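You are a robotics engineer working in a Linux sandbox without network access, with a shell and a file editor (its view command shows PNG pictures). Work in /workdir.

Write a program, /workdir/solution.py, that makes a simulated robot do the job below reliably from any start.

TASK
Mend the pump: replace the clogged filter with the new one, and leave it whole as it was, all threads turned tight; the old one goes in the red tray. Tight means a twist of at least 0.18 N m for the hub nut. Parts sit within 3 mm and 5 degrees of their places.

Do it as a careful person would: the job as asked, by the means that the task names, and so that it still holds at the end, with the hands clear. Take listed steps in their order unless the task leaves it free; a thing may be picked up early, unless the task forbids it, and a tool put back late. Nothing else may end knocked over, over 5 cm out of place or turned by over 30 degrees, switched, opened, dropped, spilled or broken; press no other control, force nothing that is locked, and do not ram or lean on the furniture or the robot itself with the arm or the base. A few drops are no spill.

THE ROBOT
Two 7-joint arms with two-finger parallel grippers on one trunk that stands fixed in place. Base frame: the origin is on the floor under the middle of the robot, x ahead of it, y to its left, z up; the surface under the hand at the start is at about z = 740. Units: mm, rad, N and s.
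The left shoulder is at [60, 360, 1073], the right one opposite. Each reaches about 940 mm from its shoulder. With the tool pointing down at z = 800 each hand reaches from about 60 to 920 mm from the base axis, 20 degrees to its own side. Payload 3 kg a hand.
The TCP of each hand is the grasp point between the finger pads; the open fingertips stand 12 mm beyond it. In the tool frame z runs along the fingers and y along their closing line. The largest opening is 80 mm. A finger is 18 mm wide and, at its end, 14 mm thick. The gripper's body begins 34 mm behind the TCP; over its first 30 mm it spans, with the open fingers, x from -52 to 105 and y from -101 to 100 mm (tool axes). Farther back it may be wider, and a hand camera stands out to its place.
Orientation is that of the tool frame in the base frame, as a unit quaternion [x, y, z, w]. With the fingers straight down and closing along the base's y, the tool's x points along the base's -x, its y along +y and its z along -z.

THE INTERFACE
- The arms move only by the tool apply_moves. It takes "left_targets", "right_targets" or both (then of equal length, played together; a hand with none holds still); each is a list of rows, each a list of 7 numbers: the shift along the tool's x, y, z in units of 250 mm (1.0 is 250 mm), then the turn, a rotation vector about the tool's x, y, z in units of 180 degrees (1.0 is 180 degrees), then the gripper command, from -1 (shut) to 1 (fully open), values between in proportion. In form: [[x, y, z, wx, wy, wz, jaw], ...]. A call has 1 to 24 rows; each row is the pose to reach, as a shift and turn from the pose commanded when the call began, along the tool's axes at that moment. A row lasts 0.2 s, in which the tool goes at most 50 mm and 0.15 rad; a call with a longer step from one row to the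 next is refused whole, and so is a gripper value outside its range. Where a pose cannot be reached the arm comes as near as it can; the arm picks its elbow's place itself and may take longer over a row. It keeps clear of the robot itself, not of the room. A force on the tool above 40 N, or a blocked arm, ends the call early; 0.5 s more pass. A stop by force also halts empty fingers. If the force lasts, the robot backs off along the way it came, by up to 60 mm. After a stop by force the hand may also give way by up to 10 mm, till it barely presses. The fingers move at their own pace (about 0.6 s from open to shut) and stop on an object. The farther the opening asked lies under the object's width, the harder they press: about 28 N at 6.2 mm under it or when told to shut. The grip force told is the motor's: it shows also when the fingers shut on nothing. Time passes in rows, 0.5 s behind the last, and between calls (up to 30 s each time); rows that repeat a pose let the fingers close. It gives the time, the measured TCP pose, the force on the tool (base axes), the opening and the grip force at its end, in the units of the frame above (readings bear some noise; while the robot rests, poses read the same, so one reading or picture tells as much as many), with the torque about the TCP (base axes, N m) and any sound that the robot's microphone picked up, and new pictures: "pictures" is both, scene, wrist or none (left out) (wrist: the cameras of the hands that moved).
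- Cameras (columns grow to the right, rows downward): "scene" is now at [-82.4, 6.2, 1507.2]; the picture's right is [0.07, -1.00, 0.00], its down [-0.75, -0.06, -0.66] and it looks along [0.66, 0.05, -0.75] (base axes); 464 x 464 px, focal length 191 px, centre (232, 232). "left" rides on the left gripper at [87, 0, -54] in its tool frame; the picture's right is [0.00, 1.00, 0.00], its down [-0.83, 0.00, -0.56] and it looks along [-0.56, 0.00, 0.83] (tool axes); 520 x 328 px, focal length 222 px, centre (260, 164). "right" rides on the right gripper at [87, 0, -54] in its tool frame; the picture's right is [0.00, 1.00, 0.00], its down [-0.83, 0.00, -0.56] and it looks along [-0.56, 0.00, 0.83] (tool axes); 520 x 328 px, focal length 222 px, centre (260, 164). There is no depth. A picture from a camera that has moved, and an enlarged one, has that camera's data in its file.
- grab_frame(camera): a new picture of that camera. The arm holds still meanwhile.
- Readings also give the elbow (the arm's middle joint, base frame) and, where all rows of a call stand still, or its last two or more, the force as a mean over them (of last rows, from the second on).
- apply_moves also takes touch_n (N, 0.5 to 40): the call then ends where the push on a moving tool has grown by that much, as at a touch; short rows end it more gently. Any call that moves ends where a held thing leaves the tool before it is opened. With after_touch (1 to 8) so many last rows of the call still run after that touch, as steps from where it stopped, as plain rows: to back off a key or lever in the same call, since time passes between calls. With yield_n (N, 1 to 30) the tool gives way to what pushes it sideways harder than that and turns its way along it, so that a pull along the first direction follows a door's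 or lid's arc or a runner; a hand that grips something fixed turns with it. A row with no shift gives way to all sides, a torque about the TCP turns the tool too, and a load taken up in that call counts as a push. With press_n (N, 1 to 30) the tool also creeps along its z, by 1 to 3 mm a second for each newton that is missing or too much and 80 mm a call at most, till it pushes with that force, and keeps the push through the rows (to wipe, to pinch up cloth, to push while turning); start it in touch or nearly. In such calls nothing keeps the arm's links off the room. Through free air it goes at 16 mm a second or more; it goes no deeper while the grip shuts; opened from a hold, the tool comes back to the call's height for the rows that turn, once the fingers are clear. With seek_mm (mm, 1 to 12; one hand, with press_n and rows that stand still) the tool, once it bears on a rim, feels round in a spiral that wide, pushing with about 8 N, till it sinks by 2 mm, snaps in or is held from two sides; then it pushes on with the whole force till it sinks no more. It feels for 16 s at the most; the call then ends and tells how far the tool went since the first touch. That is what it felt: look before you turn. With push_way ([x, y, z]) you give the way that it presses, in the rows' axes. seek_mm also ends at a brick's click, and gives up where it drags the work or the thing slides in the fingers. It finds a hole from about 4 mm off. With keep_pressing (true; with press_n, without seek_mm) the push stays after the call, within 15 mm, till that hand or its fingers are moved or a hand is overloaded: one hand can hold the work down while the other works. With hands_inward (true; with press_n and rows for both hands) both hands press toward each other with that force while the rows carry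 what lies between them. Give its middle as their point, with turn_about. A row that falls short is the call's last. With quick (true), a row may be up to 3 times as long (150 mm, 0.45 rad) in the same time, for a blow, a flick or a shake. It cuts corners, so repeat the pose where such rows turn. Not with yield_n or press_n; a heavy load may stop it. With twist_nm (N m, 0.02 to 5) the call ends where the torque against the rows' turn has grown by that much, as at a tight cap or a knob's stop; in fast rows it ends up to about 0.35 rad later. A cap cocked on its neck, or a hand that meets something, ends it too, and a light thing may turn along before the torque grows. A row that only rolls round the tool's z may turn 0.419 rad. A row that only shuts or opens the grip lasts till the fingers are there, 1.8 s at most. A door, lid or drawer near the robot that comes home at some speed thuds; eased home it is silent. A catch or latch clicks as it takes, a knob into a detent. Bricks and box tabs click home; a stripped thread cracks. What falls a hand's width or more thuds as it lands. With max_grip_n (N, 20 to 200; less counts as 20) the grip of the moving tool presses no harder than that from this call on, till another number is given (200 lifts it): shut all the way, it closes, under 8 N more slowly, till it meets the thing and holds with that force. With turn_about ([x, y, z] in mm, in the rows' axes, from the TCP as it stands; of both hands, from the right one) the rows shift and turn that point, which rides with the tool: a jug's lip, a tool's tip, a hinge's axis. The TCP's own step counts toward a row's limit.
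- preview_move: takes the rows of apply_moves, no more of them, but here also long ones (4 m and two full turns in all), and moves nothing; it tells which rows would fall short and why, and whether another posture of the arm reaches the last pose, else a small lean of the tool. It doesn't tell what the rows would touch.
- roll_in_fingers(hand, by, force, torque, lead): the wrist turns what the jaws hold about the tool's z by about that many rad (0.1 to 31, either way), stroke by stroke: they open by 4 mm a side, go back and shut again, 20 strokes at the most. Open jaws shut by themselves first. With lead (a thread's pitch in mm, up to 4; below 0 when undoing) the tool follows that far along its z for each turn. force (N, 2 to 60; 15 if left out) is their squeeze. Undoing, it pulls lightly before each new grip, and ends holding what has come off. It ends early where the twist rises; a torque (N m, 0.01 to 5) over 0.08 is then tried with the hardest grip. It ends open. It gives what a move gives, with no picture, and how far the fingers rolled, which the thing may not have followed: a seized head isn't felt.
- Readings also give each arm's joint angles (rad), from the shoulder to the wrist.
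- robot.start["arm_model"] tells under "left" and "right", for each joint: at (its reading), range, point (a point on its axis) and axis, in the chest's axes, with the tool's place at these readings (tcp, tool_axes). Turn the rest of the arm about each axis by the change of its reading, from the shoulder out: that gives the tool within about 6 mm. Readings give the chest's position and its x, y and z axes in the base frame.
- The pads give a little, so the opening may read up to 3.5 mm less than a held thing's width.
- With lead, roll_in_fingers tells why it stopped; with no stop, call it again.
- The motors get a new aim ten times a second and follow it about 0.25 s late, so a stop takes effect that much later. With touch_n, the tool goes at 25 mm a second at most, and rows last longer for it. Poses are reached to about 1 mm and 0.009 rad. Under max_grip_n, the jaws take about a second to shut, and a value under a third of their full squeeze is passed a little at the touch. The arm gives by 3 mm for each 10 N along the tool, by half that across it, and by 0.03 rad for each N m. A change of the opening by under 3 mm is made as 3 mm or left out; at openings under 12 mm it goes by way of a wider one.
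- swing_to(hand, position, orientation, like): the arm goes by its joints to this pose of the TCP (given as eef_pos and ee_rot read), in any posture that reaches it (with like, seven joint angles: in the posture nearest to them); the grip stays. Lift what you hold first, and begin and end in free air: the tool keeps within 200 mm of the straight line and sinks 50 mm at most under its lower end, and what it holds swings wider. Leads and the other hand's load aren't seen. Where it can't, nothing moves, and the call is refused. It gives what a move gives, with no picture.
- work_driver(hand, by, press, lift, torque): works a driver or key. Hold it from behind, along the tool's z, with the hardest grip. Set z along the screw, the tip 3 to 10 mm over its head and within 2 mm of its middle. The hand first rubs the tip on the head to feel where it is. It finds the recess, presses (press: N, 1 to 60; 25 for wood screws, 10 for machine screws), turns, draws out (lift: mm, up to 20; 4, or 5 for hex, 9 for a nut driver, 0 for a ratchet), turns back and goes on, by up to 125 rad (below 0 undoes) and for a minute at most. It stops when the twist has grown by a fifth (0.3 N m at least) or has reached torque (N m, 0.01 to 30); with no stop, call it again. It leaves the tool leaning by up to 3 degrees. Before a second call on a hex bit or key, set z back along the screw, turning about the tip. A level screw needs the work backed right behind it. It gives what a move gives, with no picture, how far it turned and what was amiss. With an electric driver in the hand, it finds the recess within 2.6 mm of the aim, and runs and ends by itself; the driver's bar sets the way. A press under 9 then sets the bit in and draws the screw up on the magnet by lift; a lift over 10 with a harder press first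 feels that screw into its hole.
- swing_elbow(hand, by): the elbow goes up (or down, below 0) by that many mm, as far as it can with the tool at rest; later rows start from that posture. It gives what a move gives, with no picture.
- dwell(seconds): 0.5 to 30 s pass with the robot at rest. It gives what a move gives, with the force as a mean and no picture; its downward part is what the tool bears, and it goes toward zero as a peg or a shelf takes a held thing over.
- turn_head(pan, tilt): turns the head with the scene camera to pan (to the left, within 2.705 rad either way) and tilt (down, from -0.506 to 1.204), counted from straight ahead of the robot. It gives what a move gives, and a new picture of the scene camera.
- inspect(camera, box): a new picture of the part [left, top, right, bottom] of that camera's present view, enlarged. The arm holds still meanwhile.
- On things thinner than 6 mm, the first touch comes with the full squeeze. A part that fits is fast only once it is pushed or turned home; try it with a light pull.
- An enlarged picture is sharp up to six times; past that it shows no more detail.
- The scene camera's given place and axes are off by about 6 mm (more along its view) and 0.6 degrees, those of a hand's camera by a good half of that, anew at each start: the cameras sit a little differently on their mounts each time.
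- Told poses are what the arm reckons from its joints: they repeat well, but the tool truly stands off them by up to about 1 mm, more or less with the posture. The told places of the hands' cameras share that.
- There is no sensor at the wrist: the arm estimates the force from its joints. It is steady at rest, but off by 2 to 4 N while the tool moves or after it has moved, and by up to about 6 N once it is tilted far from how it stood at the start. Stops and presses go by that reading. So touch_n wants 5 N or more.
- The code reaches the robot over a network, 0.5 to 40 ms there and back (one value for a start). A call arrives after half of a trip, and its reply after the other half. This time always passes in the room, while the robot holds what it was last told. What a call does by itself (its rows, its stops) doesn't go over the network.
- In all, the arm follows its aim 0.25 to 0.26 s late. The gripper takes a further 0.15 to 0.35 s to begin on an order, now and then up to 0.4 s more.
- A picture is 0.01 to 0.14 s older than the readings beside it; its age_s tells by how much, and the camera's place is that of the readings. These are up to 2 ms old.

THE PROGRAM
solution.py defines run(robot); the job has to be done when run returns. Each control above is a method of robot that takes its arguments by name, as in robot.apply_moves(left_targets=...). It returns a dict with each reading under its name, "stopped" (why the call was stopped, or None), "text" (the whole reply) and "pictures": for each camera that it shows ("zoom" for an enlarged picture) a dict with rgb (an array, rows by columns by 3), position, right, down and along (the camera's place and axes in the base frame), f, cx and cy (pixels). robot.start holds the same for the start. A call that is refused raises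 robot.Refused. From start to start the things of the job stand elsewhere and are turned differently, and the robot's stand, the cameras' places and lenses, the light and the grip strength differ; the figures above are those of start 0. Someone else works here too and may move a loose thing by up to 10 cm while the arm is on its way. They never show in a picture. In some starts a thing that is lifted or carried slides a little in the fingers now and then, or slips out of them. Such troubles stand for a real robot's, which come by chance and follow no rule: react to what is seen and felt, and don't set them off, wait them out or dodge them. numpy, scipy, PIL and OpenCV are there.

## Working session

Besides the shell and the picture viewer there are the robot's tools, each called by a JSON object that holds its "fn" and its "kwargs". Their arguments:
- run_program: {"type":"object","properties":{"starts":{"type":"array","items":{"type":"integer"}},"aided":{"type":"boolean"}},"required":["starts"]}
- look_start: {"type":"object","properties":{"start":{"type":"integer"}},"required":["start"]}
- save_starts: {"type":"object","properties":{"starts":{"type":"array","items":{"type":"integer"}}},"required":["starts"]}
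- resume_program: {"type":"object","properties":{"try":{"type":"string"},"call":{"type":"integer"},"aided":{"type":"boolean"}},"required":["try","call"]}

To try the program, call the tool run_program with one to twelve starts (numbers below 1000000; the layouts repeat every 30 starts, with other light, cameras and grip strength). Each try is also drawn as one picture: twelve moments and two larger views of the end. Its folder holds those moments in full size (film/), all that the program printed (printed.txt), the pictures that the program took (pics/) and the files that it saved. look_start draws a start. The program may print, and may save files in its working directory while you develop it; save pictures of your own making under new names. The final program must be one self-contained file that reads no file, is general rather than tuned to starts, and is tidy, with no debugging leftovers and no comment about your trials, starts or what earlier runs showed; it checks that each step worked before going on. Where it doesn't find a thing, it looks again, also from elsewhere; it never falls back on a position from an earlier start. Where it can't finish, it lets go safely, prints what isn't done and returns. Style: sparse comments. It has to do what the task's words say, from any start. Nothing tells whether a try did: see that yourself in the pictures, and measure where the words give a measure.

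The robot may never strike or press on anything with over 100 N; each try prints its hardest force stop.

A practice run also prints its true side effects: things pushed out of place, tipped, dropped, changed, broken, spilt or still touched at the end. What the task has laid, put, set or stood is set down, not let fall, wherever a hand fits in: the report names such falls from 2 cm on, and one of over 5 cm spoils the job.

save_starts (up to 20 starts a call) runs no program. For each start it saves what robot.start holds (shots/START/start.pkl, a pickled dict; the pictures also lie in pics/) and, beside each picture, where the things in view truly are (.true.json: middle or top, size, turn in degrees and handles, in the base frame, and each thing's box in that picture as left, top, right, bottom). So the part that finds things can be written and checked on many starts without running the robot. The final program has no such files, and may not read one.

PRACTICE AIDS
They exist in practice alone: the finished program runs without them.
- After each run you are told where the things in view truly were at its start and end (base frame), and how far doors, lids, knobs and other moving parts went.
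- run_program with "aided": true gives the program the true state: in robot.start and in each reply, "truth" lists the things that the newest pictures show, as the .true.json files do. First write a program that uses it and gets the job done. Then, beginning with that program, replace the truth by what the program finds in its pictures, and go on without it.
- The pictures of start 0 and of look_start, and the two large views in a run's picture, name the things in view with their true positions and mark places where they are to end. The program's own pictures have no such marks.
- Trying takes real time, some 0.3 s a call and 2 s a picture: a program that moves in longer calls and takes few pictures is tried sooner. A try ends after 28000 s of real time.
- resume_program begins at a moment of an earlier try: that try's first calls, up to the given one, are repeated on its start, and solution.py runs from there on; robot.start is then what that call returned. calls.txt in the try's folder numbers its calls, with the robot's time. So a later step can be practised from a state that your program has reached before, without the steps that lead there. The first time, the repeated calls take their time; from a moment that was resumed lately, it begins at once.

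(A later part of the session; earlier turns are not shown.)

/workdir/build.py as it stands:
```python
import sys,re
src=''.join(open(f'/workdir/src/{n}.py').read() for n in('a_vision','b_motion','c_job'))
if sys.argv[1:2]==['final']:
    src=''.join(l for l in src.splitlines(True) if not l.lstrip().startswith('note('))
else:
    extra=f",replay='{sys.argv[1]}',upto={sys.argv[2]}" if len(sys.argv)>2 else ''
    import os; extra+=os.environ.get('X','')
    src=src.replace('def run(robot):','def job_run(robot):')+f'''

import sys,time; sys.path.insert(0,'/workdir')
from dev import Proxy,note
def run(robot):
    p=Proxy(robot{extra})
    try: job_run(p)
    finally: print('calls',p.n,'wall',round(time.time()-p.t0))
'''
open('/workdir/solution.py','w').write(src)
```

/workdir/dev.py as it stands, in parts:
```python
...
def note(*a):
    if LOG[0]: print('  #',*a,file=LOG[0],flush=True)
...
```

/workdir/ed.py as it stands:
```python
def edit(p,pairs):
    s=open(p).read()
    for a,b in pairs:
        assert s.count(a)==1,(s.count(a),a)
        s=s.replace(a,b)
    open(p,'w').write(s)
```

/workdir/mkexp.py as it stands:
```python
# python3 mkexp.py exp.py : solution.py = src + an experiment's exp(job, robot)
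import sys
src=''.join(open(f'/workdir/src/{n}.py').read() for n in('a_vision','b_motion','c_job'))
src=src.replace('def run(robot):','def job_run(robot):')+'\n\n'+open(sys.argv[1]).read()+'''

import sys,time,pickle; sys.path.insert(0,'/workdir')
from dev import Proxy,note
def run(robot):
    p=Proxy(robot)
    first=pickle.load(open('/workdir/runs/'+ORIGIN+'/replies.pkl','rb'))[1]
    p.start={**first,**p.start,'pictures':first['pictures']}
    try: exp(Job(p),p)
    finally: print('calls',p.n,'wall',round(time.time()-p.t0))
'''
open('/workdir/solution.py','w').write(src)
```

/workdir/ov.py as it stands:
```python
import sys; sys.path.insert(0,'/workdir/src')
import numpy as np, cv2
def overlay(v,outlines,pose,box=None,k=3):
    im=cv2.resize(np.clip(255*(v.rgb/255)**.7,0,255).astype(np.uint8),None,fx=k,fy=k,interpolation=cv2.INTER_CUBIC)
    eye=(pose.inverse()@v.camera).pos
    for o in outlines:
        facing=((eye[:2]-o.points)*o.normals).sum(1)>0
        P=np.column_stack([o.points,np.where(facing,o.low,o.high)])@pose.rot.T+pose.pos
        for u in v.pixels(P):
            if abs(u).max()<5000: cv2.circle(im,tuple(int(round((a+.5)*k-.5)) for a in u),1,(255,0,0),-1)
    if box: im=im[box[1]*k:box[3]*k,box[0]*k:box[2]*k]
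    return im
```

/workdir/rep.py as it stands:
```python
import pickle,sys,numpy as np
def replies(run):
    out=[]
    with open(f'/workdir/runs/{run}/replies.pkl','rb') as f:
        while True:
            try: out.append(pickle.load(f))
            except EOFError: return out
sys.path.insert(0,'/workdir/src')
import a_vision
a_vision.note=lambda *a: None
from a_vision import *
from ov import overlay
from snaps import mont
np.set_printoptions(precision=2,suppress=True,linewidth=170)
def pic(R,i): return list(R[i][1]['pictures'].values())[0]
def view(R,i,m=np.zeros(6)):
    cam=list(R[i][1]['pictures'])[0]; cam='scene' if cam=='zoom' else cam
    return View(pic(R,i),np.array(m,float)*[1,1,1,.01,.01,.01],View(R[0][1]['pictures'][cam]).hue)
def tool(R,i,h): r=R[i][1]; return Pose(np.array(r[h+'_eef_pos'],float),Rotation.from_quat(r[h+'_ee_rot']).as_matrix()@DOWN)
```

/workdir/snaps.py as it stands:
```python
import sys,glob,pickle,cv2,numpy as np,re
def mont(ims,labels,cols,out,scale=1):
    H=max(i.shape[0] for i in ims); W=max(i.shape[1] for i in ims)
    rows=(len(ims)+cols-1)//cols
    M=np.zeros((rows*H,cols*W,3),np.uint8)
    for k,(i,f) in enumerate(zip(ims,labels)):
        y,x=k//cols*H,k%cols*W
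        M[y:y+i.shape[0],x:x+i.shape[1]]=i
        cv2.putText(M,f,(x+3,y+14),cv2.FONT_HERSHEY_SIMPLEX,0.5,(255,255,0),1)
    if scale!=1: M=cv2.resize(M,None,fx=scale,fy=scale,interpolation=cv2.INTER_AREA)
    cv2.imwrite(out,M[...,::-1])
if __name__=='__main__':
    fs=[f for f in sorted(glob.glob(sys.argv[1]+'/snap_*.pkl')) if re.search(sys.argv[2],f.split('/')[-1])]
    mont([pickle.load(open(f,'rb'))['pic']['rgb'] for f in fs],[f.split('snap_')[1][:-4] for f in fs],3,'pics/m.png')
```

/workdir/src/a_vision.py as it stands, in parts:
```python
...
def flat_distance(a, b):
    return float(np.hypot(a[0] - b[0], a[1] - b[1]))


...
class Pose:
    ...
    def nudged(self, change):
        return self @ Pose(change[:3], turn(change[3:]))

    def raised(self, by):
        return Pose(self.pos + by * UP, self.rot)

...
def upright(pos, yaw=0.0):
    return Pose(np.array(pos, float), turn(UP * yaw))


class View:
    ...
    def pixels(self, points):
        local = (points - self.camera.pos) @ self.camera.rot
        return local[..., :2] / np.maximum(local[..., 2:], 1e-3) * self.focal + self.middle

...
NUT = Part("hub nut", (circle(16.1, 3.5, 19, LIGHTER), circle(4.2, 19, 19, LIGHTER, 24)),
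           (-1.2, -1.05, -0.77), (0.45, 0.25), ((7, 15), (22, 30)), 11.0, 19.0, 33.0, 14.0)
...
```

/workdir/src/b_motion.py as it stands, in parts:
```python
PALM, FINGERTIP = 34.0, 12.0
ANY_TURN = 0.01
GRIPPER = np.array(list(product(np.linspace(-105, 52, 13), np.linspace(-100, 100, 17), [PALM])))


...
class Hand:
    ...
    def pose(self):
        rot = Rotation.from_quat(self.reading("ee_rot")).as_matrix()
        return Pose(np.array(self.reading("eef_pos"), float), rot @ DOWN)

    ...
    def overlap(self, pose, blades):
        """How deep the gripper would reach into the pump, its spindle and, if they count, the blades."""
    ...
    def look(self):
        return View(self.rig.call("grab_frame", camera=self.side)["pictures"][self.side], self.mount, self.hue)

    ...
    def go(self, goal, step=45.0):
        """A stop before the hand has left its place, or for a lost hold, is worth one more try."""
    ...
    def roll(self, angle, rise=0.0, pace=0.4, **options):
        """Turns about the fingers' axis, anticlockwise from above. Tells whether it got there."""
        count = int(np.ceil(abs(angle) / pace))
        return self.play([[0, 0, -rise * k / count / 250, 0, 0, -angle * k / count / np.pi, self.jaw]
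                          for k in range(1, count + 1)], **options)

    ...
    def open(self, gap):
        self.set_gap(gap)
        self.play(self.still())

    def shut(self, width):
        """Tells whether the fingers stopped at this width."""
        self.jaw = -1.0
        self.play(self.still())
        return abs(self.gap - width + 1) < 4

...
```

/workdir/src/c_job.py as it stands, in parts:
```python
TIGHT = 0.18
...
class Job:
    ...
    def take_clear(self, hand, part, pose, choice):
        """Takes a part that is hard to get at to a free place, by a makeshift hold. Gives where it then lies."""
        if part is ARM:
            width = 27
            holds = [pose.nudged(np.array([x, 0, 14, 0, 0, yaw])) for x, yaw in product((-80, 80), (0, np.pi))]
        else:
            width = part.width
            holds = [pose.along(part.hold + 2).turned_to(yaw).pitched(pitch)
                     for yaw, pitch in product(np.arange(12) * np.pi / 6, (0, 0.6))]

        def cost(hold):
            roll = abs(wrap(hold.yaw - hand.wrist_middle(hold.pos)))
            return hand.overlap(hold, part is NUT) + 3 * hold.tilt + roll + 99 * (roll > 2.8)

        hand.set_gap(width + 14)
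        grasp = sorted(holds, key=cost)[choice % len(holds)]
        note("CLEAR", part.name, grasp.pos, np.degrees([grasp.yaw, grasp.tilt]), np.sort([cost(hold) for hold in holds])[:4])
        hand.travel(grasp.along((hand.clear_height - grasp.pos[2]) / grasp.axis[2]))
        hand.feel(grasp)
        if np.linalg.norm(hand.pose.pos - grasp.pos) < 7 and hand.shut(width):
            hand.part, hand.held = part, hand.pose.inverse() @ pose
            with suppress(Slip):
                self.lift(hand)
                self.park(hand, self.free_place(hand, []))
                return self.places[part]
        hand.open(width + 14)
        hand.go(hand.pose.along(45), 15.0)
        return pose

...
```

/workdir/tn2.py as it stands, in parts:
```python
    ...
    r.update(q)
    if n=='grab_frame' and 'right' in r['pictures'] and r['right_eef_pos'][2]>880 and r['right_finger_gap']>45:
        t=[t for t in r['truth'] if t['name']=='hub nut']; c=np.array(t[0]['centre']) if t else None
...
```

```bash
cd /workdir && cat > lg.sh <<'E'
#!/bin/bash
# lg.sh RUN FROM N
awk -v a="^$2 " '$0~a{f=1} f' runs/$1/log.txt | sed 's/q3,7 [^F]*F/F/; s/array//g; s/  */ /g; s/Tz [^ ]* //; s/{.touch_n.: \([0-9.]*\)}/t\1/; s/stopped in row/STOP/' | cut -c1-${W:-140} | head -n $3
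E
chmod +x lg.sh; ./lg.sh 031_start35 86 52; echo; ./lg.sh 030_start39 68 34; grep -A12 CLEAR runs/032_start31/log.txt | sed 's/q3,7 [^F]*F/F/; s/array//g; s/  */ /g' | cut -c1-140
```

```text
86 grab_frame right vantages>look_from>look
87 146.5 look_from>travel>go r 6 [501.3, -228.9, 888.4] F [0.9, -1.8, -1.3] g 79.9 
88 grab_frame right find_arm_on_edge>look_from>look
89 148.3 look_from>travel>go r 6 [422.4, -314.2, 1000.0] F [3.5, -2.0, -1.3] g 79.9 
90 grab_frame right vantages>look_from>look
91 150.0 pick>travel>go r 6 [492.1, -222.8, 888.7] F [2.0, -2.7, -1.7] g 63.9 
92 grab_frame right remove_arm>pick>look
 # pick spray arm [ 492.59 -222.46 748.78] (([ 490.34, -225.74, 753.66]), ([ 11.39, -32.79]))
 # CLEAR spray arm [ 557.93 -265.6 774.61] [147.21 11.39] [17.64 22.54 27.6 27.81]
93 154.2 take_clear>travel>go r 18 [543.2, -238.0, 888.9] F [0.5, -0.3, -1.5] g 41.1 
94 156.1 take_clear>travel>go r 7 [560.9, -242.1, 888.6] F [0.3, -2.9, -0.2] g 41.1 
95 160.2 pick>take_clear>feel r 18 t7.0 [559.5, -250.3, 850.3] F [1.8, -1.8, 0.4] g 41.1 
96 164.3 pick>take_clear>feel r 18 t7.0 [558.4, -258.5, 812.4] F [3.4, -2.8, -0.6] g 41.1 
97 165.6 pick>take_clear>feel r 19 t7.0 [558.3, -258.5, 808.7] F [3.2, -1.1, 1.1] g 41.1 STOP 4 (right hand): the force on the tool changed
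98 166.6 pick>take_clear>feel r 17 t7.0 [558.5, -258.6, 809.0] F [2.2, -1.8, 0.2] g 41.1 STOP 3 (right hand): the force on the tool changed
99 167.3 pick>take_clear>open r 1 [558.6, -258.5, 809.0] F [2.2, -1.7, 0.4] g 41.1 
100 168.6 pick>take_clear>go r 4 [559.3, -250.6, 852.8] F [0.9, -2.5, -0.7] g 41.1 
101 170.0 pick>travel>go r 2 [559.4, -250.3, 888.8] F [1.6, -1.3, -1.7] g 63.9 
102 174.2 pick>travel>go r 18 [507.0, -231.6, 889.2] F [-0.1, -3.1, -0.9] g 63.9 
103 176.1 pick>travel>go r 7 [490.7, -225.4, 889.2] F [1.2, -1.8, 0.1] g 63.9 
104 177.8 pick>travel>go r 6 [490.4, -226.4, 823.1] F [2.6, -1.7, -1.3] g 63.9 
105 grab_frame right remove_arm>pick>look
 # pick spray arm [ 490.34 -225.74 753.66] (([ 490.15, -225.99, 753.64]), ([ 11.74, -32.82]))
 # CLEAR spray arm [ 557.75 -265.77 774.67] [-32.82 11.74] [18.23 23.28 27.89 28.61]
106 179.0 take_clear>travel>go r 3 [490.3, -226.5, 888.9] F [2.0, -1.8, -0.1] g 41.1 
107 180.1 take_clear>travel>go r 3 [560.5, -242.4, 888.5] F [2.4, -1.4, 0.1] g 41.1 
108 184.2 pick>take_clear>feel r 18 t7.0 [560.0, -249.8, 850.0] F [1.3, -3.8, -1.6] g 41.1 
109 188.3 pick>take_clear>feel r 18 t7.0 [558.6, -257.8, 811.6] F [1.6, -1.6, 0.8] g 41.1 
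110 189.8 pick>take_clear>feel r 19 t7.0 [558.5, -259.0, 808.9] F [1.2, -1.1, 0.3] g 41.1 STOP 5 (right hand): the force on the tool changed
111 190.8 pick>take_clear>feel r 17 t7.0 [558.6, -258.8, 808.9] F [2.8, -2.3, 0.2] g 41.1 STOP 3 (right hand): the force on the tool changed
112 191.5 pick>take_clear>open r 1 [558.6, -258.8, 808.9] F [2.6, -2.3, 0.7] g 41.1 
113 193.0 pick>take_clear>go r 5 [559.6, -249.3, 852.4] F [0.4, -3.0, -0.2] g 41.1 
114 194.4 pick>travel>go r 2 [559.6, -249.4, 889.1] F [0.7, -1.6, -0.3] g 63.9 
115 195.5 pick>travel>go r 3 [489.9, -226.5, 889.5] F [1.4, -3.8, -1.1] g 63.9 
116 197.2 pick>travel>go r 6 [490.3, -225.6, 822.1] F [1.1, -0.3, -0.1] g 63.9 
117 grab_frame right remove_arm>pick>look
 # pick spray arm [ 490.15 -225.99 753.64] (([ 489.98, -225.85, 753.71]), ([ 11.84, -32.85]))
 # CLEAR spray arm [ 422.99 -180.36 759.96] [147.15 11.84] [18.34 23.4 28.09 28.82]
118 198.4 take_clear>travel>go r 3 [489.9, -225.6, 889.3] F [2.0, -2.5, -0.9] g 41.1 
119 202.5 take_clear>travel>go r 18 [441.8, -171.8, 889.3] F [1.6, -0.9, 0.9] g 41.1 
120 204.6 take_clear>travel>go r 8 [426.1, -153.0, 889.2] F [3.0, -3.1, 2.2] g 41.1 
121 208.7 pick>take_clear>feel r 18 t7.0 [425.8, -161.5, 850.7] F [0.7, -1.2, -0.3] g 41.1 
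122 212.8 pick>take_clear>feel r 18 t7.0 [424.5, -169.9, 812.4] F [2.4, -1.8, -0.6] g 41.1 
123 216.2 pick>take_clear>feel r 18 t7.0 [423.7, -174.7, 786.5] F [-0.8, -1.8, -0.5] g 40.8 STOP 14 (right hand): the force on the tool chan
124 217.6 pick>take_clear>feel r 14 t7.0 [423.6, -175.6, 784.5] F [1.7, -2.9, -0.1] g 41.1 STOP 5 (right hand): the force on the tool change
 TRUE O[526,-96,809] y-68 t0 f794
125 218.8 pick>take_clear>feel r 13 t7.0 [423.7, -175.1, 784.9] F [0.8, -1.9, 2.5] g 41.1 STOP 3 (right hand): the force on the tool changed
126 219.5 pick>take_clear>open r 1 [424.0, -175.2, 785.0] F [0.1, 0.5, 2.5] g 40.8 
127 220.8 pick>take_clear>go r 4 [424.2, -166.1, 828.6] F [1.8, -2.6, -1.7] g 41.1 
 TRUE O[526,-96,810] y-68 t0 f794
128 221.9 pick>travel>go r 3 [424.4, -166.0, 888.8] F [1.1, -1.9, -0.3] g 63.9 
129 226.0 pick>travel>go r 18 [473.9, -211.3, 888.8] F [0.5, -1.5, -1.5] g 63.9 

68 grab_frame right vantages>look_from>look
69 117.8 pick>travel>go r 5 [512.6, -0.6, 889.3] F [-1.3, 0.1, 1.6] g 54.5 
70 118.9 pick>travel>go r 3 [511.5, -0.1, 870.4] F [-0.7, 0.9, 1.5] g 54.5 
71 grab_frame right remove_nut>pick>look
 # pick hub nut [512.3 -0.3 801.3] (([511.34, -0.51, 801.92]), ([ 2.01, -0.01]))
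 # CLEAR hub nut [510.96 -0.92 817.91] [149.39 34.89] [ 3.87 9.43 9.82 10.43]
72 120.4 take_clear>travel>go r 2 [511.2, -0.2, 888.7] F [-1.8, -0.1, 0.5] g 46.5 
73 124.5 take_clear>travel>go r 18 [474.9, 18.0, 889.6] F [-0.9, 0.9, 1.6] g 46.5 
74 126.0 take_clear>travel>go r 5 [466.6, 21.3, 888.7] F [-2.0, -0.2, 1.1] g 46.5 
75 130.1 pick>take_clear>feel r 18 t7.0 [487.2, 11.1, 856.5] F [-1.3, 0.7, 2.0] g 46.5 
76 134.2 pick>take_clear>feel r 18 t7.0 [506.5, 1.5, 825.1] F [-1.1, -0.2, 1.2] g 46.5 
77 135.7 pick>take_clear>feel r 5 t7.0 [510.8, -0.6, 818.3] F [-1.0, 0.5, 2.4] g 46.5 
78 137.4 pick>take_clear>shut r 1 [510.8, -0.6, 818.2] F [-1.0, 0.5, 2.3] g 30.4 
 TRUE N[512,-1,811] y-145 t1 f801
79 138.7 take_clear>lift>go r 4 [510.2, -1.3, 837.8] F [-2.2, 0.3, -0.4] g 30.4 
 TRUE N[511,-2,830] y-145 t1 f820
80 inspect scene take_clear>free_place>overview
81 139.9 carry>travel>go r 3 [510.2, -1.1, 890.8] F [-1.1, -1.0, 0.8] g 30.4 
 TRUE N[511,-1,883] y-145 t1 f873
82 144.0 carry>travel>go r 18 [314.8, -55.7, 889.7] F [-0.7, 0.7, 2.0] g 30.4 
 TRUE N[314,-56,882] y132 t1 f872
83 146.1 carry>travel>go r 8 [314.8, -55.7, 794.7] F [-1.7, 0.0, -0.2] g 30.4 
 TRUE N[314,-56,787] y132 t1 f777
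84 grab_frame right park>set_down>look
 # load (([ 7.56, -0.25, -14.65]), ([ 45.59, -11.39, -143.47]), False)
85 147.1 carry>travel>go r 2 [314.5, -53.8, 794.5] F [-1.8, 0.2, 0.0] g 30.4 
 TRUE N[314,-55,787] y133 t1 f777
86 151.4 set_down>lower>feel r 20 t7.0 [314.6, -53.7, 757.4] F [-0.9, 0.5, 2.5] g 30.2 STOP 19 (right hand): the force on the tool change
 TRUE N[314,-54,750] y133 t1 f740
87 152.5 set_down>lower>feel r 3 t7.0 [314.5, -53.7, 757.4] F [-0.8, 0.3, 2.7] g 30.2 STOP 3 (right hand): the force on the tool changed
88 153.6 set_down>let_go>open r 1 [314.5, -53.7, 757.4] F [-0.7, 0.4, 2.2] g 49.2 
 TRUE N[314,-54,749] y133 t0 f740
89 154.7 set_down>let_go>go r 3 [323.5, -29.7, 794.2] F [-0.5, -0.5, 1.0] g 49.2 
90 grab_frame right take_clear>park>look
 # CLEAR spray arm [ 424.39 -220.55 776.23] [50.92 20.41] [1.42 1.55 3.73 3.86]
89 146.1 take_clear>travel>go r 2 [475.8, -157.3, 889.0] F [-0.2, 2.1, 0.6] Tz -0.08 g 40.7 
90 147.4 take_clear>travel>go r 4 [416.6, -262.1, 889.3] F [-0.1, 1.7, 0.4] Tz -0.01 g 40.7 
91 151.5 pick>take_clear>feel r 18 {'touch_n': 7.0} [419.3, -248.1, 852.4] F [0.5, 1.9, 0.0] Tz 0.02 g 40.7 
92 155.6 pick>take_clear>feel r 18 {'touch_n': 7.0} [422.1, -234.4, 815.5] F [0.6, 1.1, -1.6] Tz 0.04 g 40.7 
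93 160.1 pick>take_clear>feel r 20 {'touch_n': 7.0} [423.8, -221.1, 775.9] F [-0.2, 1.6, 0.5] Tz 0.01 g 40.7 
94 161.2 pick>take_clear>shut r 1 [423.8, -221.1, 775.9] F [-0.4, 1.6, 0.4] Tz 0.03 g 28.0 
95 162.5 take_clear>lift>go r 4 [423.6, -221.3, 796.2] F [1.1, 0.2, -1.0] Tz 0.16 g 28.0 
 TRUE A[474,-162,817] y-131 t21 f758
96 inspect scene take_clear>free_place>overview
97 164.0 carry>travel>go r 4 [423.7, -221.5, 890.8] F [0.9, 2.1, -1.5] Tz 0.11 g 28.0 
 TRUE A[474,-162,911] y-131 t21 f852
98 167.8 carry>travel>go r 16 [341.7, -397.4, 891.9] F [1.2, 0.7, -0.2] Tz -0.01 g 28.0 
```

```bash
cd /workdir && cat > t1.py <<'E'
from rep import *
from PIL import Image
R=replies('031_start35')
ks=[i for i,(n,r) in enumerate(R) if n=='inspect' and r['pictures']['zoom']['rgb'].shape[0]!=328]
print(ks)
im=[]
for i in ks[:2]:
    v=view(R,i); a=v.rgb.astype(np.uint8).copy()
    j=max(k for k in range(i) if 'right_eef_pos' in R[k][1])
    for h in('left','right'):
        T=tool(R,j,h)
        for z in (34,64):
            q=v.pixels(np.array([(-105,-100,z),(52,-100,z),(52,100,z),(-105,100,z)],float)@T.rot.T+T.pos)
            cv2.polylines(a,[q.astype(np.int32)],True,(0,255,0),1)
    im.append(cv2.resize(a,None,fx=1.6,fy=1.6,interpolation=cv2.INTER_CUBIC))
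Image.fromarray(np.hstack(im)).save('t.png')
E
python3 t1.py; ls runs/031_start35/film | head -20
```

```text
[4, 63, 81]
00_0s.png
01_30s.png
02_46s.png
03_69s.png
04_94s.png
05_111s.png
06_142s.png
07_169s.png
08_213s.png
09_271s.png
10_321s.png
11_381s.png
```

View /workdir/t.png

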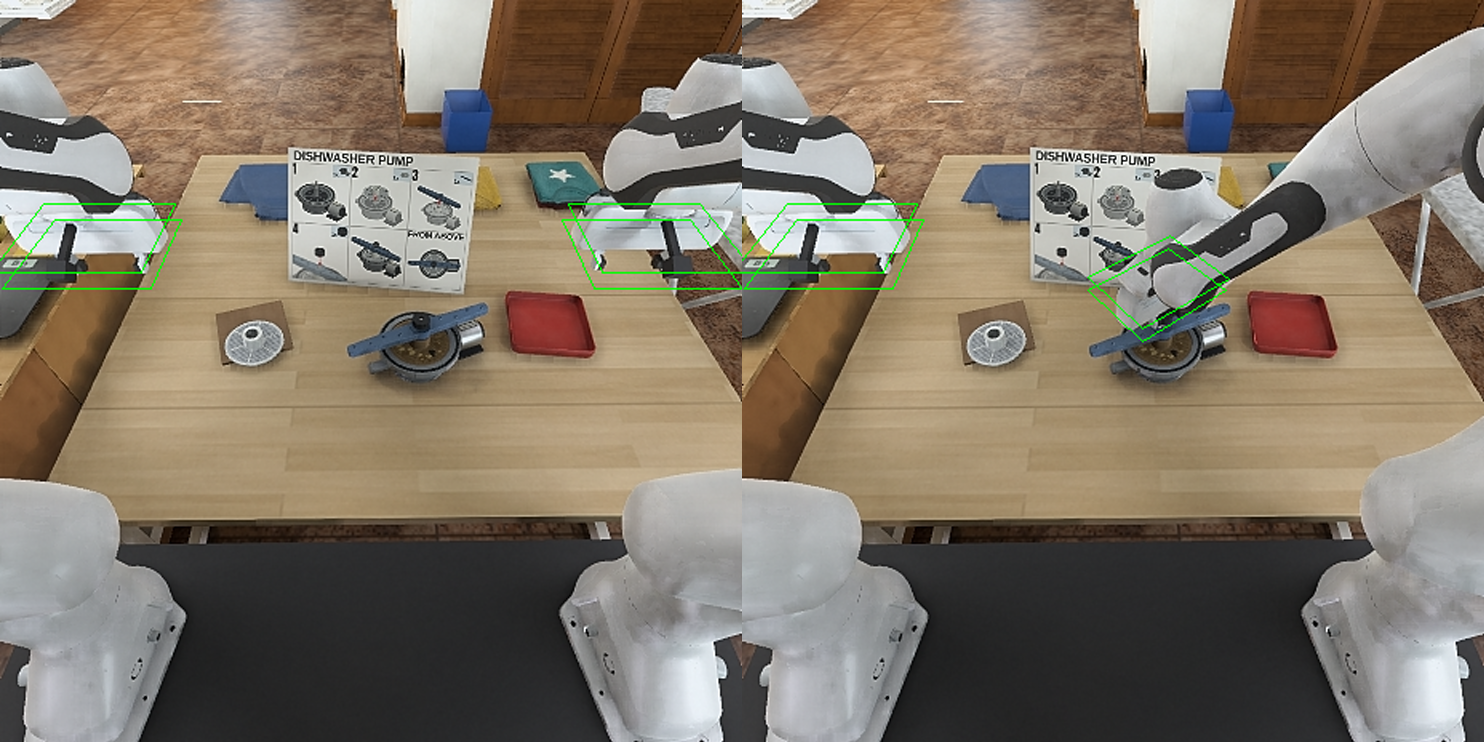

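```bash
cd /workdir && python3 - <<'E'
from ed import edit
edit('src/b_motion.py',[('''GRIPPER = np.array(list(product(np.linspace(-105, 52, 13), np.linspace(-100, 100, 17), [PALM])))
''','''# The underside of the gripper's body and of its camera.
GRIPPER = np.array([(x, y, PALM) for x in range(-105, 53, 12) for y in range(-100, 101, 10) if min(abs(x), abs(y)) < 35])
''')])
edit('src/c_job.py',[('''            width = 27
            holds = [pose.nudged(np.array([x, 0, 14, 0, 0, yaw])) for x, yaw in product((-80, 80), (0, np.pi))]
''','''            width = 26.5
            holds = [pose.nudged(np.array([x, 0, 14, 0, 0, yaw]))
                     for x, yaw in product((-125, -80, 80, 125), (0, np.pi))]
'''),
('''            return hand.overlap(hold, part is NUT) + 3 * hold.tilt + roll + 99 * (roll > 2.8)
''','''            awkward = roll + 3 * hold.tilt + 0.04 * flat_distance(hold.pos, pose.pos)
            return hand.overlap(hold, part is NUT) + awkward if roll < 2.8 else np.inf
''')])
E
python3 build.py 029_start35 86
```

```text
(no output)
```

{"fn": "resume_program", "kwargs": {"try": "029_start35", "call": 86, "aided": true}}

```text
start 35: the program ran to its end; ended at 502 s after 242 calls; force stops 0; side effects: none; picture: runs/033_start35/film.png
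truly, at the start (base frame, mm): dishwasher pump middle [533.0, -113.0, 801.0], turned -68.0 degrees; new filter middle [568.0, 248.0, 763.0], turned 116.0 degrees; blue spray arm middle [526.0, -96.0, 838.0], turned -68.0 degrees; hub nut middle [526.0, -96.0, 857.0], turned -68.0 degrees; clogged filter middle [526.0, -96.0, 809.0], turned -68.0 degrees; dwp scrap top [614.0, -388.0, 744.0], turned -96.0 degrees; red tray middle [614.0, -388.0, 752.0], turned -96.0 degrees; spare part board middle [607.0, 257.0, 744.0], turned -73.0 degrees; pump leaflet middle [839.0, -22.0, 873.0], turned -97.0 degrees
truly, at the end (base frame, mm): dishwasher pump middle [533.0, -114.0, 801.0], turned -68.0 degrees; new filter middle [526.0, -96.0, 810.0], turned 112.0 degrees; blue spray arm middle [526.0, -96.0, 838.0], turned 113.0 degrees; hub nut middle [526.0, -96.0, 857.0], turned 140.0 degrees; clogged filter middle [616.0, -388.0, 759.0], turned -98.0 degrees; dwp scrap top [614.0, -388.0, 744.0], turned -96.0 degrees; red tray middle [614.0, -388.0, 752.0], turned -96.0 degrees; kitchen scale middle [570.0, 705.0, 889.0], turned 90.0 degrees; spare part board middle [607.0, 257.0, 744.0], turned -73.0 degrees
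truly, parts that move: kitchen scale tare button slides from 0 (shut) to 2 (open) mm: -0 at the start, -0 to -0 on the way, -0 at the end
The pump is mended.
calls 328 wall 478
```

```bash
cd /workdir && ./lg.sh 033_start35 92 40; echo; ./lg.sh 029_start37 123 400 | grep -v "^ TRUE" | cut -c1-70 | awk '{k=$3; if($2=="grab_frame"||$2=="inspect")k=$4; if($1!="#")c[k]++} END{for(k in c) if(c[k]>5) print c[k],k}' | sort -rn
```

```text
92 grab_frame right remove_arm>pick>look
 # pick spray arm [ 492.84 -223.24 749.13] (([ 490.61, -225.73, 753.3 ]), ([ 10.96, -32.77]))
 # CLEAR spray arm [ 595.86 -289.57 779.18] [147.23 10.96] [ 7.07 8.62 17.76 17.87]
93 154.3 take_clear>travel>go r 18 [570.6, -257.4, 888.6] F [1.5, -1.7, -1.8] g 40.1 
94 156.2 take_clear>travel>go r 7 [597.2, -268.0, 889.2] F [0.7, -2.5, -0.5] g 40.1 
95 160.5 pick>take_clear>feel r 18 t7.0 [596.9, -275.7, 850.8] F [1.3, -2.9, 0.0] g 40.1 
96 164.6 pick>take_clear>feel r 18 t7.0 [595.7, -283.1, 812.6] F [1.8, -2.4, 1.1] g 40.1 
97 168.5 pick>take_clear>feel r 17 t7.0 [596.2, -289.2, 779.1] F [1.7, -3.3, -1.9] g 40.1 
98 169.6 pick>take_clear>shut r 1 [596.1, -289.2, 779.1] F [2.5, -3.5, -1.4] g 24.1 
 TRUE A[491,-224,763] y-32 t10 f738
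99 170.9 take_clear>lift>go r 4 [596.4, -289.5, 799.1] F [2.2, -2.6, -2.3] g 24.1 
 TRUE A[491,-224,783] y-32 t10 f757
100 inspect scene take_clear>free_place>overview
101 172.3 carry>travel>go r 4 [596.2, -289.4, 891.3] F [0.1, -2.1, -0.8] g 24.1 
 TRUE A[491,-224,875] y-32 t11 f849
102 174.5 carry>travel>go r 8 [473.1, -523.6, 891.7] F [0.0, -2.7, -3.0] g 24.1 
 TRUE A[441,-403,887] y-75 t1 f876
103 176.6 carry>travel>go r 8 [474.6, -524.0, 791.7] F [0.4, -4.0, -0.5] g 24.1 
 TRUE A[442,-404,787] y-75 t1 f776
104 grab_frame right park>set_down>look
 # load None
105 181.6 set_down>lower>feel r 20 t7.0 [475.1, -524.9, 755.7] F [2.0, -1.6, -0.8] g 24.1 STOP 20 (right hand): the force on the tool change
 TRUE A[443,-404,750] y-75 t0 f740
106 182.7 set_down>lower>feel r 3 t7.0 [475.1, -524.6, 755.6] F [1.1, -1.4, 1.1] g 24.1 STOP 3 (right hand): the force on the tool changed
107 183.8 set_down>let_go>open r 1 [475.1, -524.7, 755.6] F [1.1, -1.9, 1.5] g 58.1 
108 184.9 set_down>let_go>go r 3 [475.3, -524.4, 800.3] F [2.0, -0.6, -1.1] g 58.1 
109 grab_frame right take_clear>park>look
110 186.1 pick>travel>go r 3 [475.0, -524.8, 889.2] F [2.6, -3.0, -0.8] g 63.9 
111 190.2 pick>travel>go r 18 [449.3, -430.2, 889.4] F [1.3, -3.1, -0.7] g 63.9 
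112 191.9 pick>travel>go r 6 [442.8, -403.8, 888.7] F [2.3, -2.5, -1.5] g 63.9 
113 193.8 pick>travel>go r 7 [442.6, -403.8, 810.2] F [0.7, -1.5, 0.1] g 63.9 
114 grab_frame right remove_arm>pick>look
 # pick spray arm [ 442.61 -403.89 741.6 ] (([ 442.74, -403.82, 740.42]), ([ 0.7 , -75.06]))
115 195.1 grip>travel>go r 4 [442.3, -404.0, 777.7] F [2.3, -1.7, -0.4] g 63.9 
116 198.0 pick>grip>feel r 12 t7.0 [442.7, -404.0, 754.7] F [1.9, -1.1, 0.5] g 63.9 
117 199.8 pick>grip>shut r 1 [442.6, -404.0, 754.8] F [2.4, -2.2, 0.9] g 41.5 
 TRUE A[442,-404,750] y-75 t0 f740
118 grab_frame right pick>grip>look
 # grip spray arm [ -0.08 0. -14.28] (([ -0.08, 0. , -14.28]), ([ 0.05, -0.11, -0.17]))
119 201.2 remove_arm>lift>go r 4 [442.2, -404.2, 774.4] F [3.4, -2.5, -1.8] g 41.5 

41 screw_on>tighten>roll
12 carry>travel>go
9 screw_on>grip_nut>shut
9 screw_on>grip_nut>roll
9 screw_on>grip_nut>open
9 look_from>travel>go
9 fit_nut>screw_on>roll
9 fit_nut>screw_on>grip_nut
7 vantages>look_from>look
7 look_at_pump>travel>go
6 pick>travel>go
```

```bash
cd /workdir && grep -E "fit_nut>screw_on>roll|# twist|TIGHT|SEATED hub" runs/029_start37/log.txt | sed 's/q3,7 [^F]*F/F/; s/array//g; s/  */ /g' | cut -c1-135 | awk '/twist [0-9]/{printf "%s ",$4; next} {print}'; for d in runs/029_* runs/03[0-3]_*; do echo -n "$(grep -c '# twist' $d/log.txt):$(grep TIGHT $d/log.txt | awk '{print $NF}' | tr '\n' ',') "; done
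```

```text
240 348.7 fit_nut>screw_on>roll r 12 {'twist_nm': 0.35} [571.7, 24.0, 868.1] F [-3.3, -0.7, 2.4] Tz 0.13 g 32.3 
245 356.6 fit_nut>screw_on>roll r 12 {'twist_nm': 0.35} [572.4, 23.5, 867.2] F [-0.7, 1.5, 0.1] Tz 0.28 g 32.3 stopped in row 6 (right 
0.0 0.11 -0.01 -0.04 -0.04 0.0 0.04 0.09 0.11 0.13 0.18 0.17 0.17 0.14 0.07 0.12 270 381.6 fit_nut>screw_on>roll r 12 {'twist_nm': 0.35} [572.1, 23.5, 866.3] F [-1.2, -2.6, 1.0] Tz 0.08 g 30.1 
275 391.9 fit_nut>screw_on>roll r 12 {'twist_nm': 0.35} [572.0, 23.8, 865.9] F [-1.1, -0.6, -0.2] Tz 0.08 g 30.2 
280 400.7 fit_nut>screw_on>roll r 12 {'twist_nm': 0.35} [572.4, 23.1, 864.0] F [-1.1, 4.3, 1.0] Tz 0.07 g 31.3 
285 410.6 fit_nut>screw_on>roll r 12 {'twist_nm': 0.35} [572.2, 23.7, 863.4] F [2.8, 1.2, -0.1] Tz 0.12 g 31.4 
290 421.3 fit_nut>screw_on>roll r 12 {'twist_nm': 0.35} [572.5, 23.4, 862.2] F [-0.6, -0.1, -0.2] Tz 0.01 g 31.9 
295 429.0 fit_nut>screw_on>roll r 19 {'twist_nm': 0.25} [572.3, 23.7, 861.7] F [-1.3, 1.4, 0.8] Tz 0.05 g 32.9 stopped in row 3 (right 
0.04 0.01 -0.07 0.01 -0.01 0.05 0.08 0.07 -0.05 -0.04 0.04 -0.04 0.02 0.02 0.08 0.18 320 455.2 fit_nut>screw_on>roll r 19 {'twist_nm': 0.25} [572.3, 23.8, 862.0] F [-0.7, 1.7, 0.1] Tz 0.36 g 32.3 stopped in row 14 (right
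0.29 0.29 0.38 0.27 0.2 0.09 0.03 0.04 0.03 -0.01 0.07 0.09 0.05 0.09 0.04 0.06 0.17 0.05 -0.07 -0.04 -0.08 -0.12 -0.12 -0.01 -0.09 -0.02 0.03 0.1 0.02 -0.03 -0.1 -0.12 -0.18 -0.09 -0.09 -0.15 363 492.6 fit_nut>screw_on>roll r 19 {'twist_nm': 0.25} [572.3, 23.7, 860.9] F [0.2, 1.3, -0.7] Tz 0.04 g 32.4 
364 493.6 fit_nut>screw_on>roll r 19 {'twist_nm': 0.25} [572.3, 23.6, 860.9] F [-1.3, 1.0, -0.3] Tz -0.25 g 32.3 stopped in row 2 (righ
0.16 0.16 0.16 0.26 0.36 0.4 0.3  # TIGHT [0.26 0.36 0.4 0.29] 0.34
 # SEATED hub nut (([-0.03, 0.01, -0.36]), ([0.02, 0. ]))
0: 9:0.51, 8:0.47, 14:0.44, 0: 9:0.48, 75:0.34, 5:0.38, 0: 8:0.23,0.38, 27:0.35, 42:0.5, 19:0.38, 0: 5:0.42, 18:0.73, 
```

```bash
cd /workdir && cat > tw.py <<'E'
import sys,glob,re
for d in sorted(sum((glob.glob('runs/'+a) for a in sys.argv[1:]),[])):
    L=open(d+'/log.txt').read().split('\n')
    T=[i for i,l in enumerate(L) if '# TIGHT' in l]
    if not T: continue
    s=max(i for i,l in enumerate(L[:T[-1]]) if '# twist 0 ' in l)
    o=[];ny=py=None;n0=p0=None
    for i,l in enumerate(L[:T[-1]+1]):
        if 'TRUE' in l:
            m=re.search(r'N\[\S+ y(\S+)',l); ny=int(m[1]) if m else ny
            m=re.search(r'P\[\S+ y(\S+)',l); py=int(m[1]) if m else py
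        if i==s-2: n0,p0=ny,py
        if i>=s and '# twist' in l and n0 is not None: o.append(f"{float(l.split()[3]):.2f}/{(n0-ny+180)%360-180}/{p0-py}")
    print(d[5:],' '.join(o[-8:]),'drop',L[T[-1]].split()[-1])
E
python3 tw.py '026_*' '029_*' '03[0-3]_*'
```

```text
026_start0 0.16/2/0 0.14/4/0 0.18/6/0 0.18/8/0 0.26/10/0 0.38/12/0 0.46/14/0 0.50/17/0 drop 0.4
026_start2 0.23/26/0 0.02/26/0 0.04/26/0 -0.07/26/0 0.02/26/0 0.06/26/0 0.49/27/0 0.42/29/0 drop 0.38
026_start23 0.10/16/0 0.21/18/0 0.18/21/0 0.21/23/0 0.26/25/0 0.38/27/0 0.37/29/0 0.33/31/0 drop 0.47
026_start26 0.21/2/0 0.23/4/0 0.17/6/0 0.38/9/0 0.36/11/0 0.47/13/0 drop 0.68
026_start28 0.05/2/0 0.15/4/0 0.21/7/0 0.18/9/0 0.22/11/0 0.34/13/0 0.36/15/0 0.44/17/0 drop 0.43
026_start29 0.07/2/0 0.14/4/0 0.03/6/0 0.25/8/0 0.33/11/0 0.44/13/0 0.31/15/0 drop 0.29
026_start3 0.15/2/0 0.18/4/0 0.15/7/0 0.25/9/0 0.31/11/0 0.44/14/0 0.45/16/0 drop 0.39
029_start32 0.07/4/0 0.11/6/0 0.18/9/0 0.19/11/0 0.29/13/0 0.33/15/0 0.38/17/0 0.53/19/0 drop 0.51
029_start33 0.15/2/0 0.20/4/0 0.40/6/0 0.13/9/0 0.32/11/0 0.37/13/0 0.41/15/0 0.52/15/0 drop 0.47
029_start34 0.08/7/0 0.12/9/0 0.15/11/0 0.23/13/0 0.31/15/0 0.26/17/0 0.33/19/0 0.42/21/0 drop 0.44
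029_start36 0.08/4/0 0.06/6/0 0.10/8/0 0.17/10/0 0.23/12/1 0.30/14/1 0.48/16/1 0.41/18/1 drop 0.48
029_start37 0.16/2/0 0.16/4/0 0.16/6/0 0.26/8/0 0.36/10/0 0.40/12/0 0.30/12/0 drop 0.34
029_start38 0.15/2/0 0.19/5/0 0.30/7/0 0.40/9/0 0.53/11/0 drop 0.38
029_start40 0.19/2/0 0.28/5/0 0.35/7/0 0.35/9/0 0.36/11/0 0.45/13/0 0.40/15/0 0.47/17/0 drop 0.38
029_start41 0.14/9/0 0.16/11/0 0.22/13/0 0.14/15/0 0.29/18/0 0.32/20/0 0.23/22/0 0.49/24/0 drop 0.35
029_start42 0.24/7/0 0.12/9/0 0.30/11/0 0.17/14/0 0.23/16/0 0.38/18/0 0.36/20/0 0.53/22/0 drop 0.5
030_start39 0.42/2/0 0.46/4/0 0.42/6/0 drop 0.38
032_start31 0.12/2/0 0.16/4/0 0.38/6/0 0.41/8/0 0.51/11/0 drop 0.42
033_start35 0.54/2/0 0.74/4/0 drop 0.73
```

```bash
cd /workdir && grep -B6 -A3 "# TIGHT" runs/033_start35/log.txt | cut -c1-150; grep "# pump" runs/033_start35/log.txt | tail -1; cat > e2.py <<'E'
ORIGIN='033_start35'
def exp(job,robot):
    h=job.right; h.pump=upright((526,-96,801),np.radians(-68))
    h.jaw=(NUT.width+13)/40-1
    h.shut(NUT.width)
    for k in range(30):
        h.roll(-0.04); note('twist',k,h.twist,job.rig.readings.get('heard'))
    h.open(50); note('free',h.twist)
    h.go(h.pose.raised(60)); h.look()
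E
python3 mkexp.py e2.py; grep -n "" runs/033_start35/calls.txt | tail -12
```

```text
  TRUE F[526,-96,809] y112 t0 f794 N[526,-96,857] y142 t0 f847
  # twist 0 0.54 -0.16 29.9
322 493.6 screw_on>tighten>roll r 1  [526.3, -96.3, 861.4] q3,7 0.026 -1.517 F [5.1, -4.1, 0.8] Tz 0.58 g 29.9 
  TRUE F[526,-96,810] y112 t0 f794 N[526,-96,857] y140 t0 f847
  # twist 1 0.74 -0.16 29.9
323 494.6 screw_on>tighten>open r 1  [525.5, -95.5, 861.4] q3,7 0.023 -1.491 F [2.5, -1.8, -0.8] Tz -0.15 g 45.9 
  # TIGHT [0.   0.   0.54 0.74] 0.73
324 495.9 fit_nut>let_go>open r 1  [525.5, -95.5, 861.3] q3,7 0.023 -1.491 F [2.4, -1.8, -0.9] Tz -0.15 g 49.0 
325 496.8 fit_nut>let_go>go r 2  [525.4, -95.6, 906.4] q3,7 0.031 -1.492 F [1.0, -1.6, 1.1] Tz -0.17 g 49.0 
326 499.7 look_at_pump>travel>go r 12  [525.7, -95.2, 895.7] q3,7 -0.117 -0.024 F [2.1, -1.5, -1.5] Tz -0.17 g 79.9 
  # pump [526.06 -95.85 801.21]
317:317 487.1 s apply_moves
318:318 490.8 s apply_moves
319:319 491.4 s apply_moves
320:320 492.1 s apply_moves
321:321 492.9 s apply_moves
322:322 493.6 s apply_moves
323:323 494.6 s apply_moves
324:324 495.9 s apply_moves
325:325 496.8 s apply_moves
326:326 499.7 s apply_moves
327:327 499.7 s grab_frame
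328:328 502.2 s apply_moves
```

{"fn": "resume_program", "kwargs": {"try": "033_start35", "call": 323, "aided": true}}

```text
start 35: the program crashed; ended at 497 s after 0 calls; force stops 2, the hardest at 40 N; side effects: dwp filter old was dropped, not set down; picture: runs/034_start35/film.png
truly, at the start (base frame, mm): dishwasher pump middle [533.0, -113.0, 801.0], turned -68.0 degrees; new filter middle [568.0, 248.0, 763.0], turned 116.0 degrees; blue spray arm middle [526.0, -96.0, 838.0], turned -68.0 degrees; hub nut middle [526.0, -96.0, 857.0], turned -68.0 degrees; clogged filter middle [526.0, -96.0, 809.0], turned -68.0 degrees; dwp scrap top [614.0, -388.0, 744.0], turned -96.0 degrees; red tray middle [614.0, -388.0, 752.0], turned -96.0 degrees; spare part board middle [607.0, 257.0, 744.0], turned -73.0 degrees; pump leaflet middle [839.0, -22.0, 873.0], turned -97.0 degrees
truly, at the end (base frame, mm): dishwasher pump middle [533.0, -113.0, 801.0], turned -68.0 degrees; new filter middle [526.0, -96.0, 810.0], turned 113.0 degrees; blue spray arm middle [457.0, -348.0, 750.0], turned 84.0 degrees; hub nut middle [287.0, -56.0, 749.0], turned -177.0 degrees; clogged filter middle [614.0, -380.0, 759.0], turned -98.0 degrees; dwp scrap top [614.0, -388.0, 744.0], turned -96.0 degrees; pump leaflet middle [839.0, -22.0, 873.0], turned -97.0 degrees; red tray middle [614.0, -388.0, 752.0], turned -96.0 degrees; kitchen scale middle [570.0, 705.0, 889.0], turned 90.0 degrees; spare part board middle [607.0, 257.0, 744.0], turned -73.0 degrees; kitchen scale tare button middle [656.0, 760.0, 899.0], slid to -0.0 (shut 0.0, open 2.0)
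truly, parts that move: kitchen scale tare button slides from 0 (shut) to 2 (open) mm: -0 at the start, -0 to -0 on the way, -0 at the end
Traceback (most recent call last):
  File "solution.py", line 1406, in run
    p=Proxy(robot)
  File "/workdir/dev.py", line 13, in __init__
    s.drop=drop or {}; s.rng=np.random.default_rng(int(s.start['pictures']['scene']['rgb'].sum())+salt); s.frames=[]; s.left=None
                                                       ~~~~~~~~~~~~~~~~~~~^^^^^^^^^
KeyError: 'scene'
```

```bash
cd /workdir && grep -E "twist|TRUE|free" runs/034_start35/log.txt | sed 's/  */ /g' | awk '/TRUE/{for(i=1;i<=NF;i++) if($i~/^[NP]\[/) printf "%s%s ",substr($i,1,1),$(i+1); next} {print $2,$3,$4,$5}' | tr '\n' ';'
```

```text
(no output)
```

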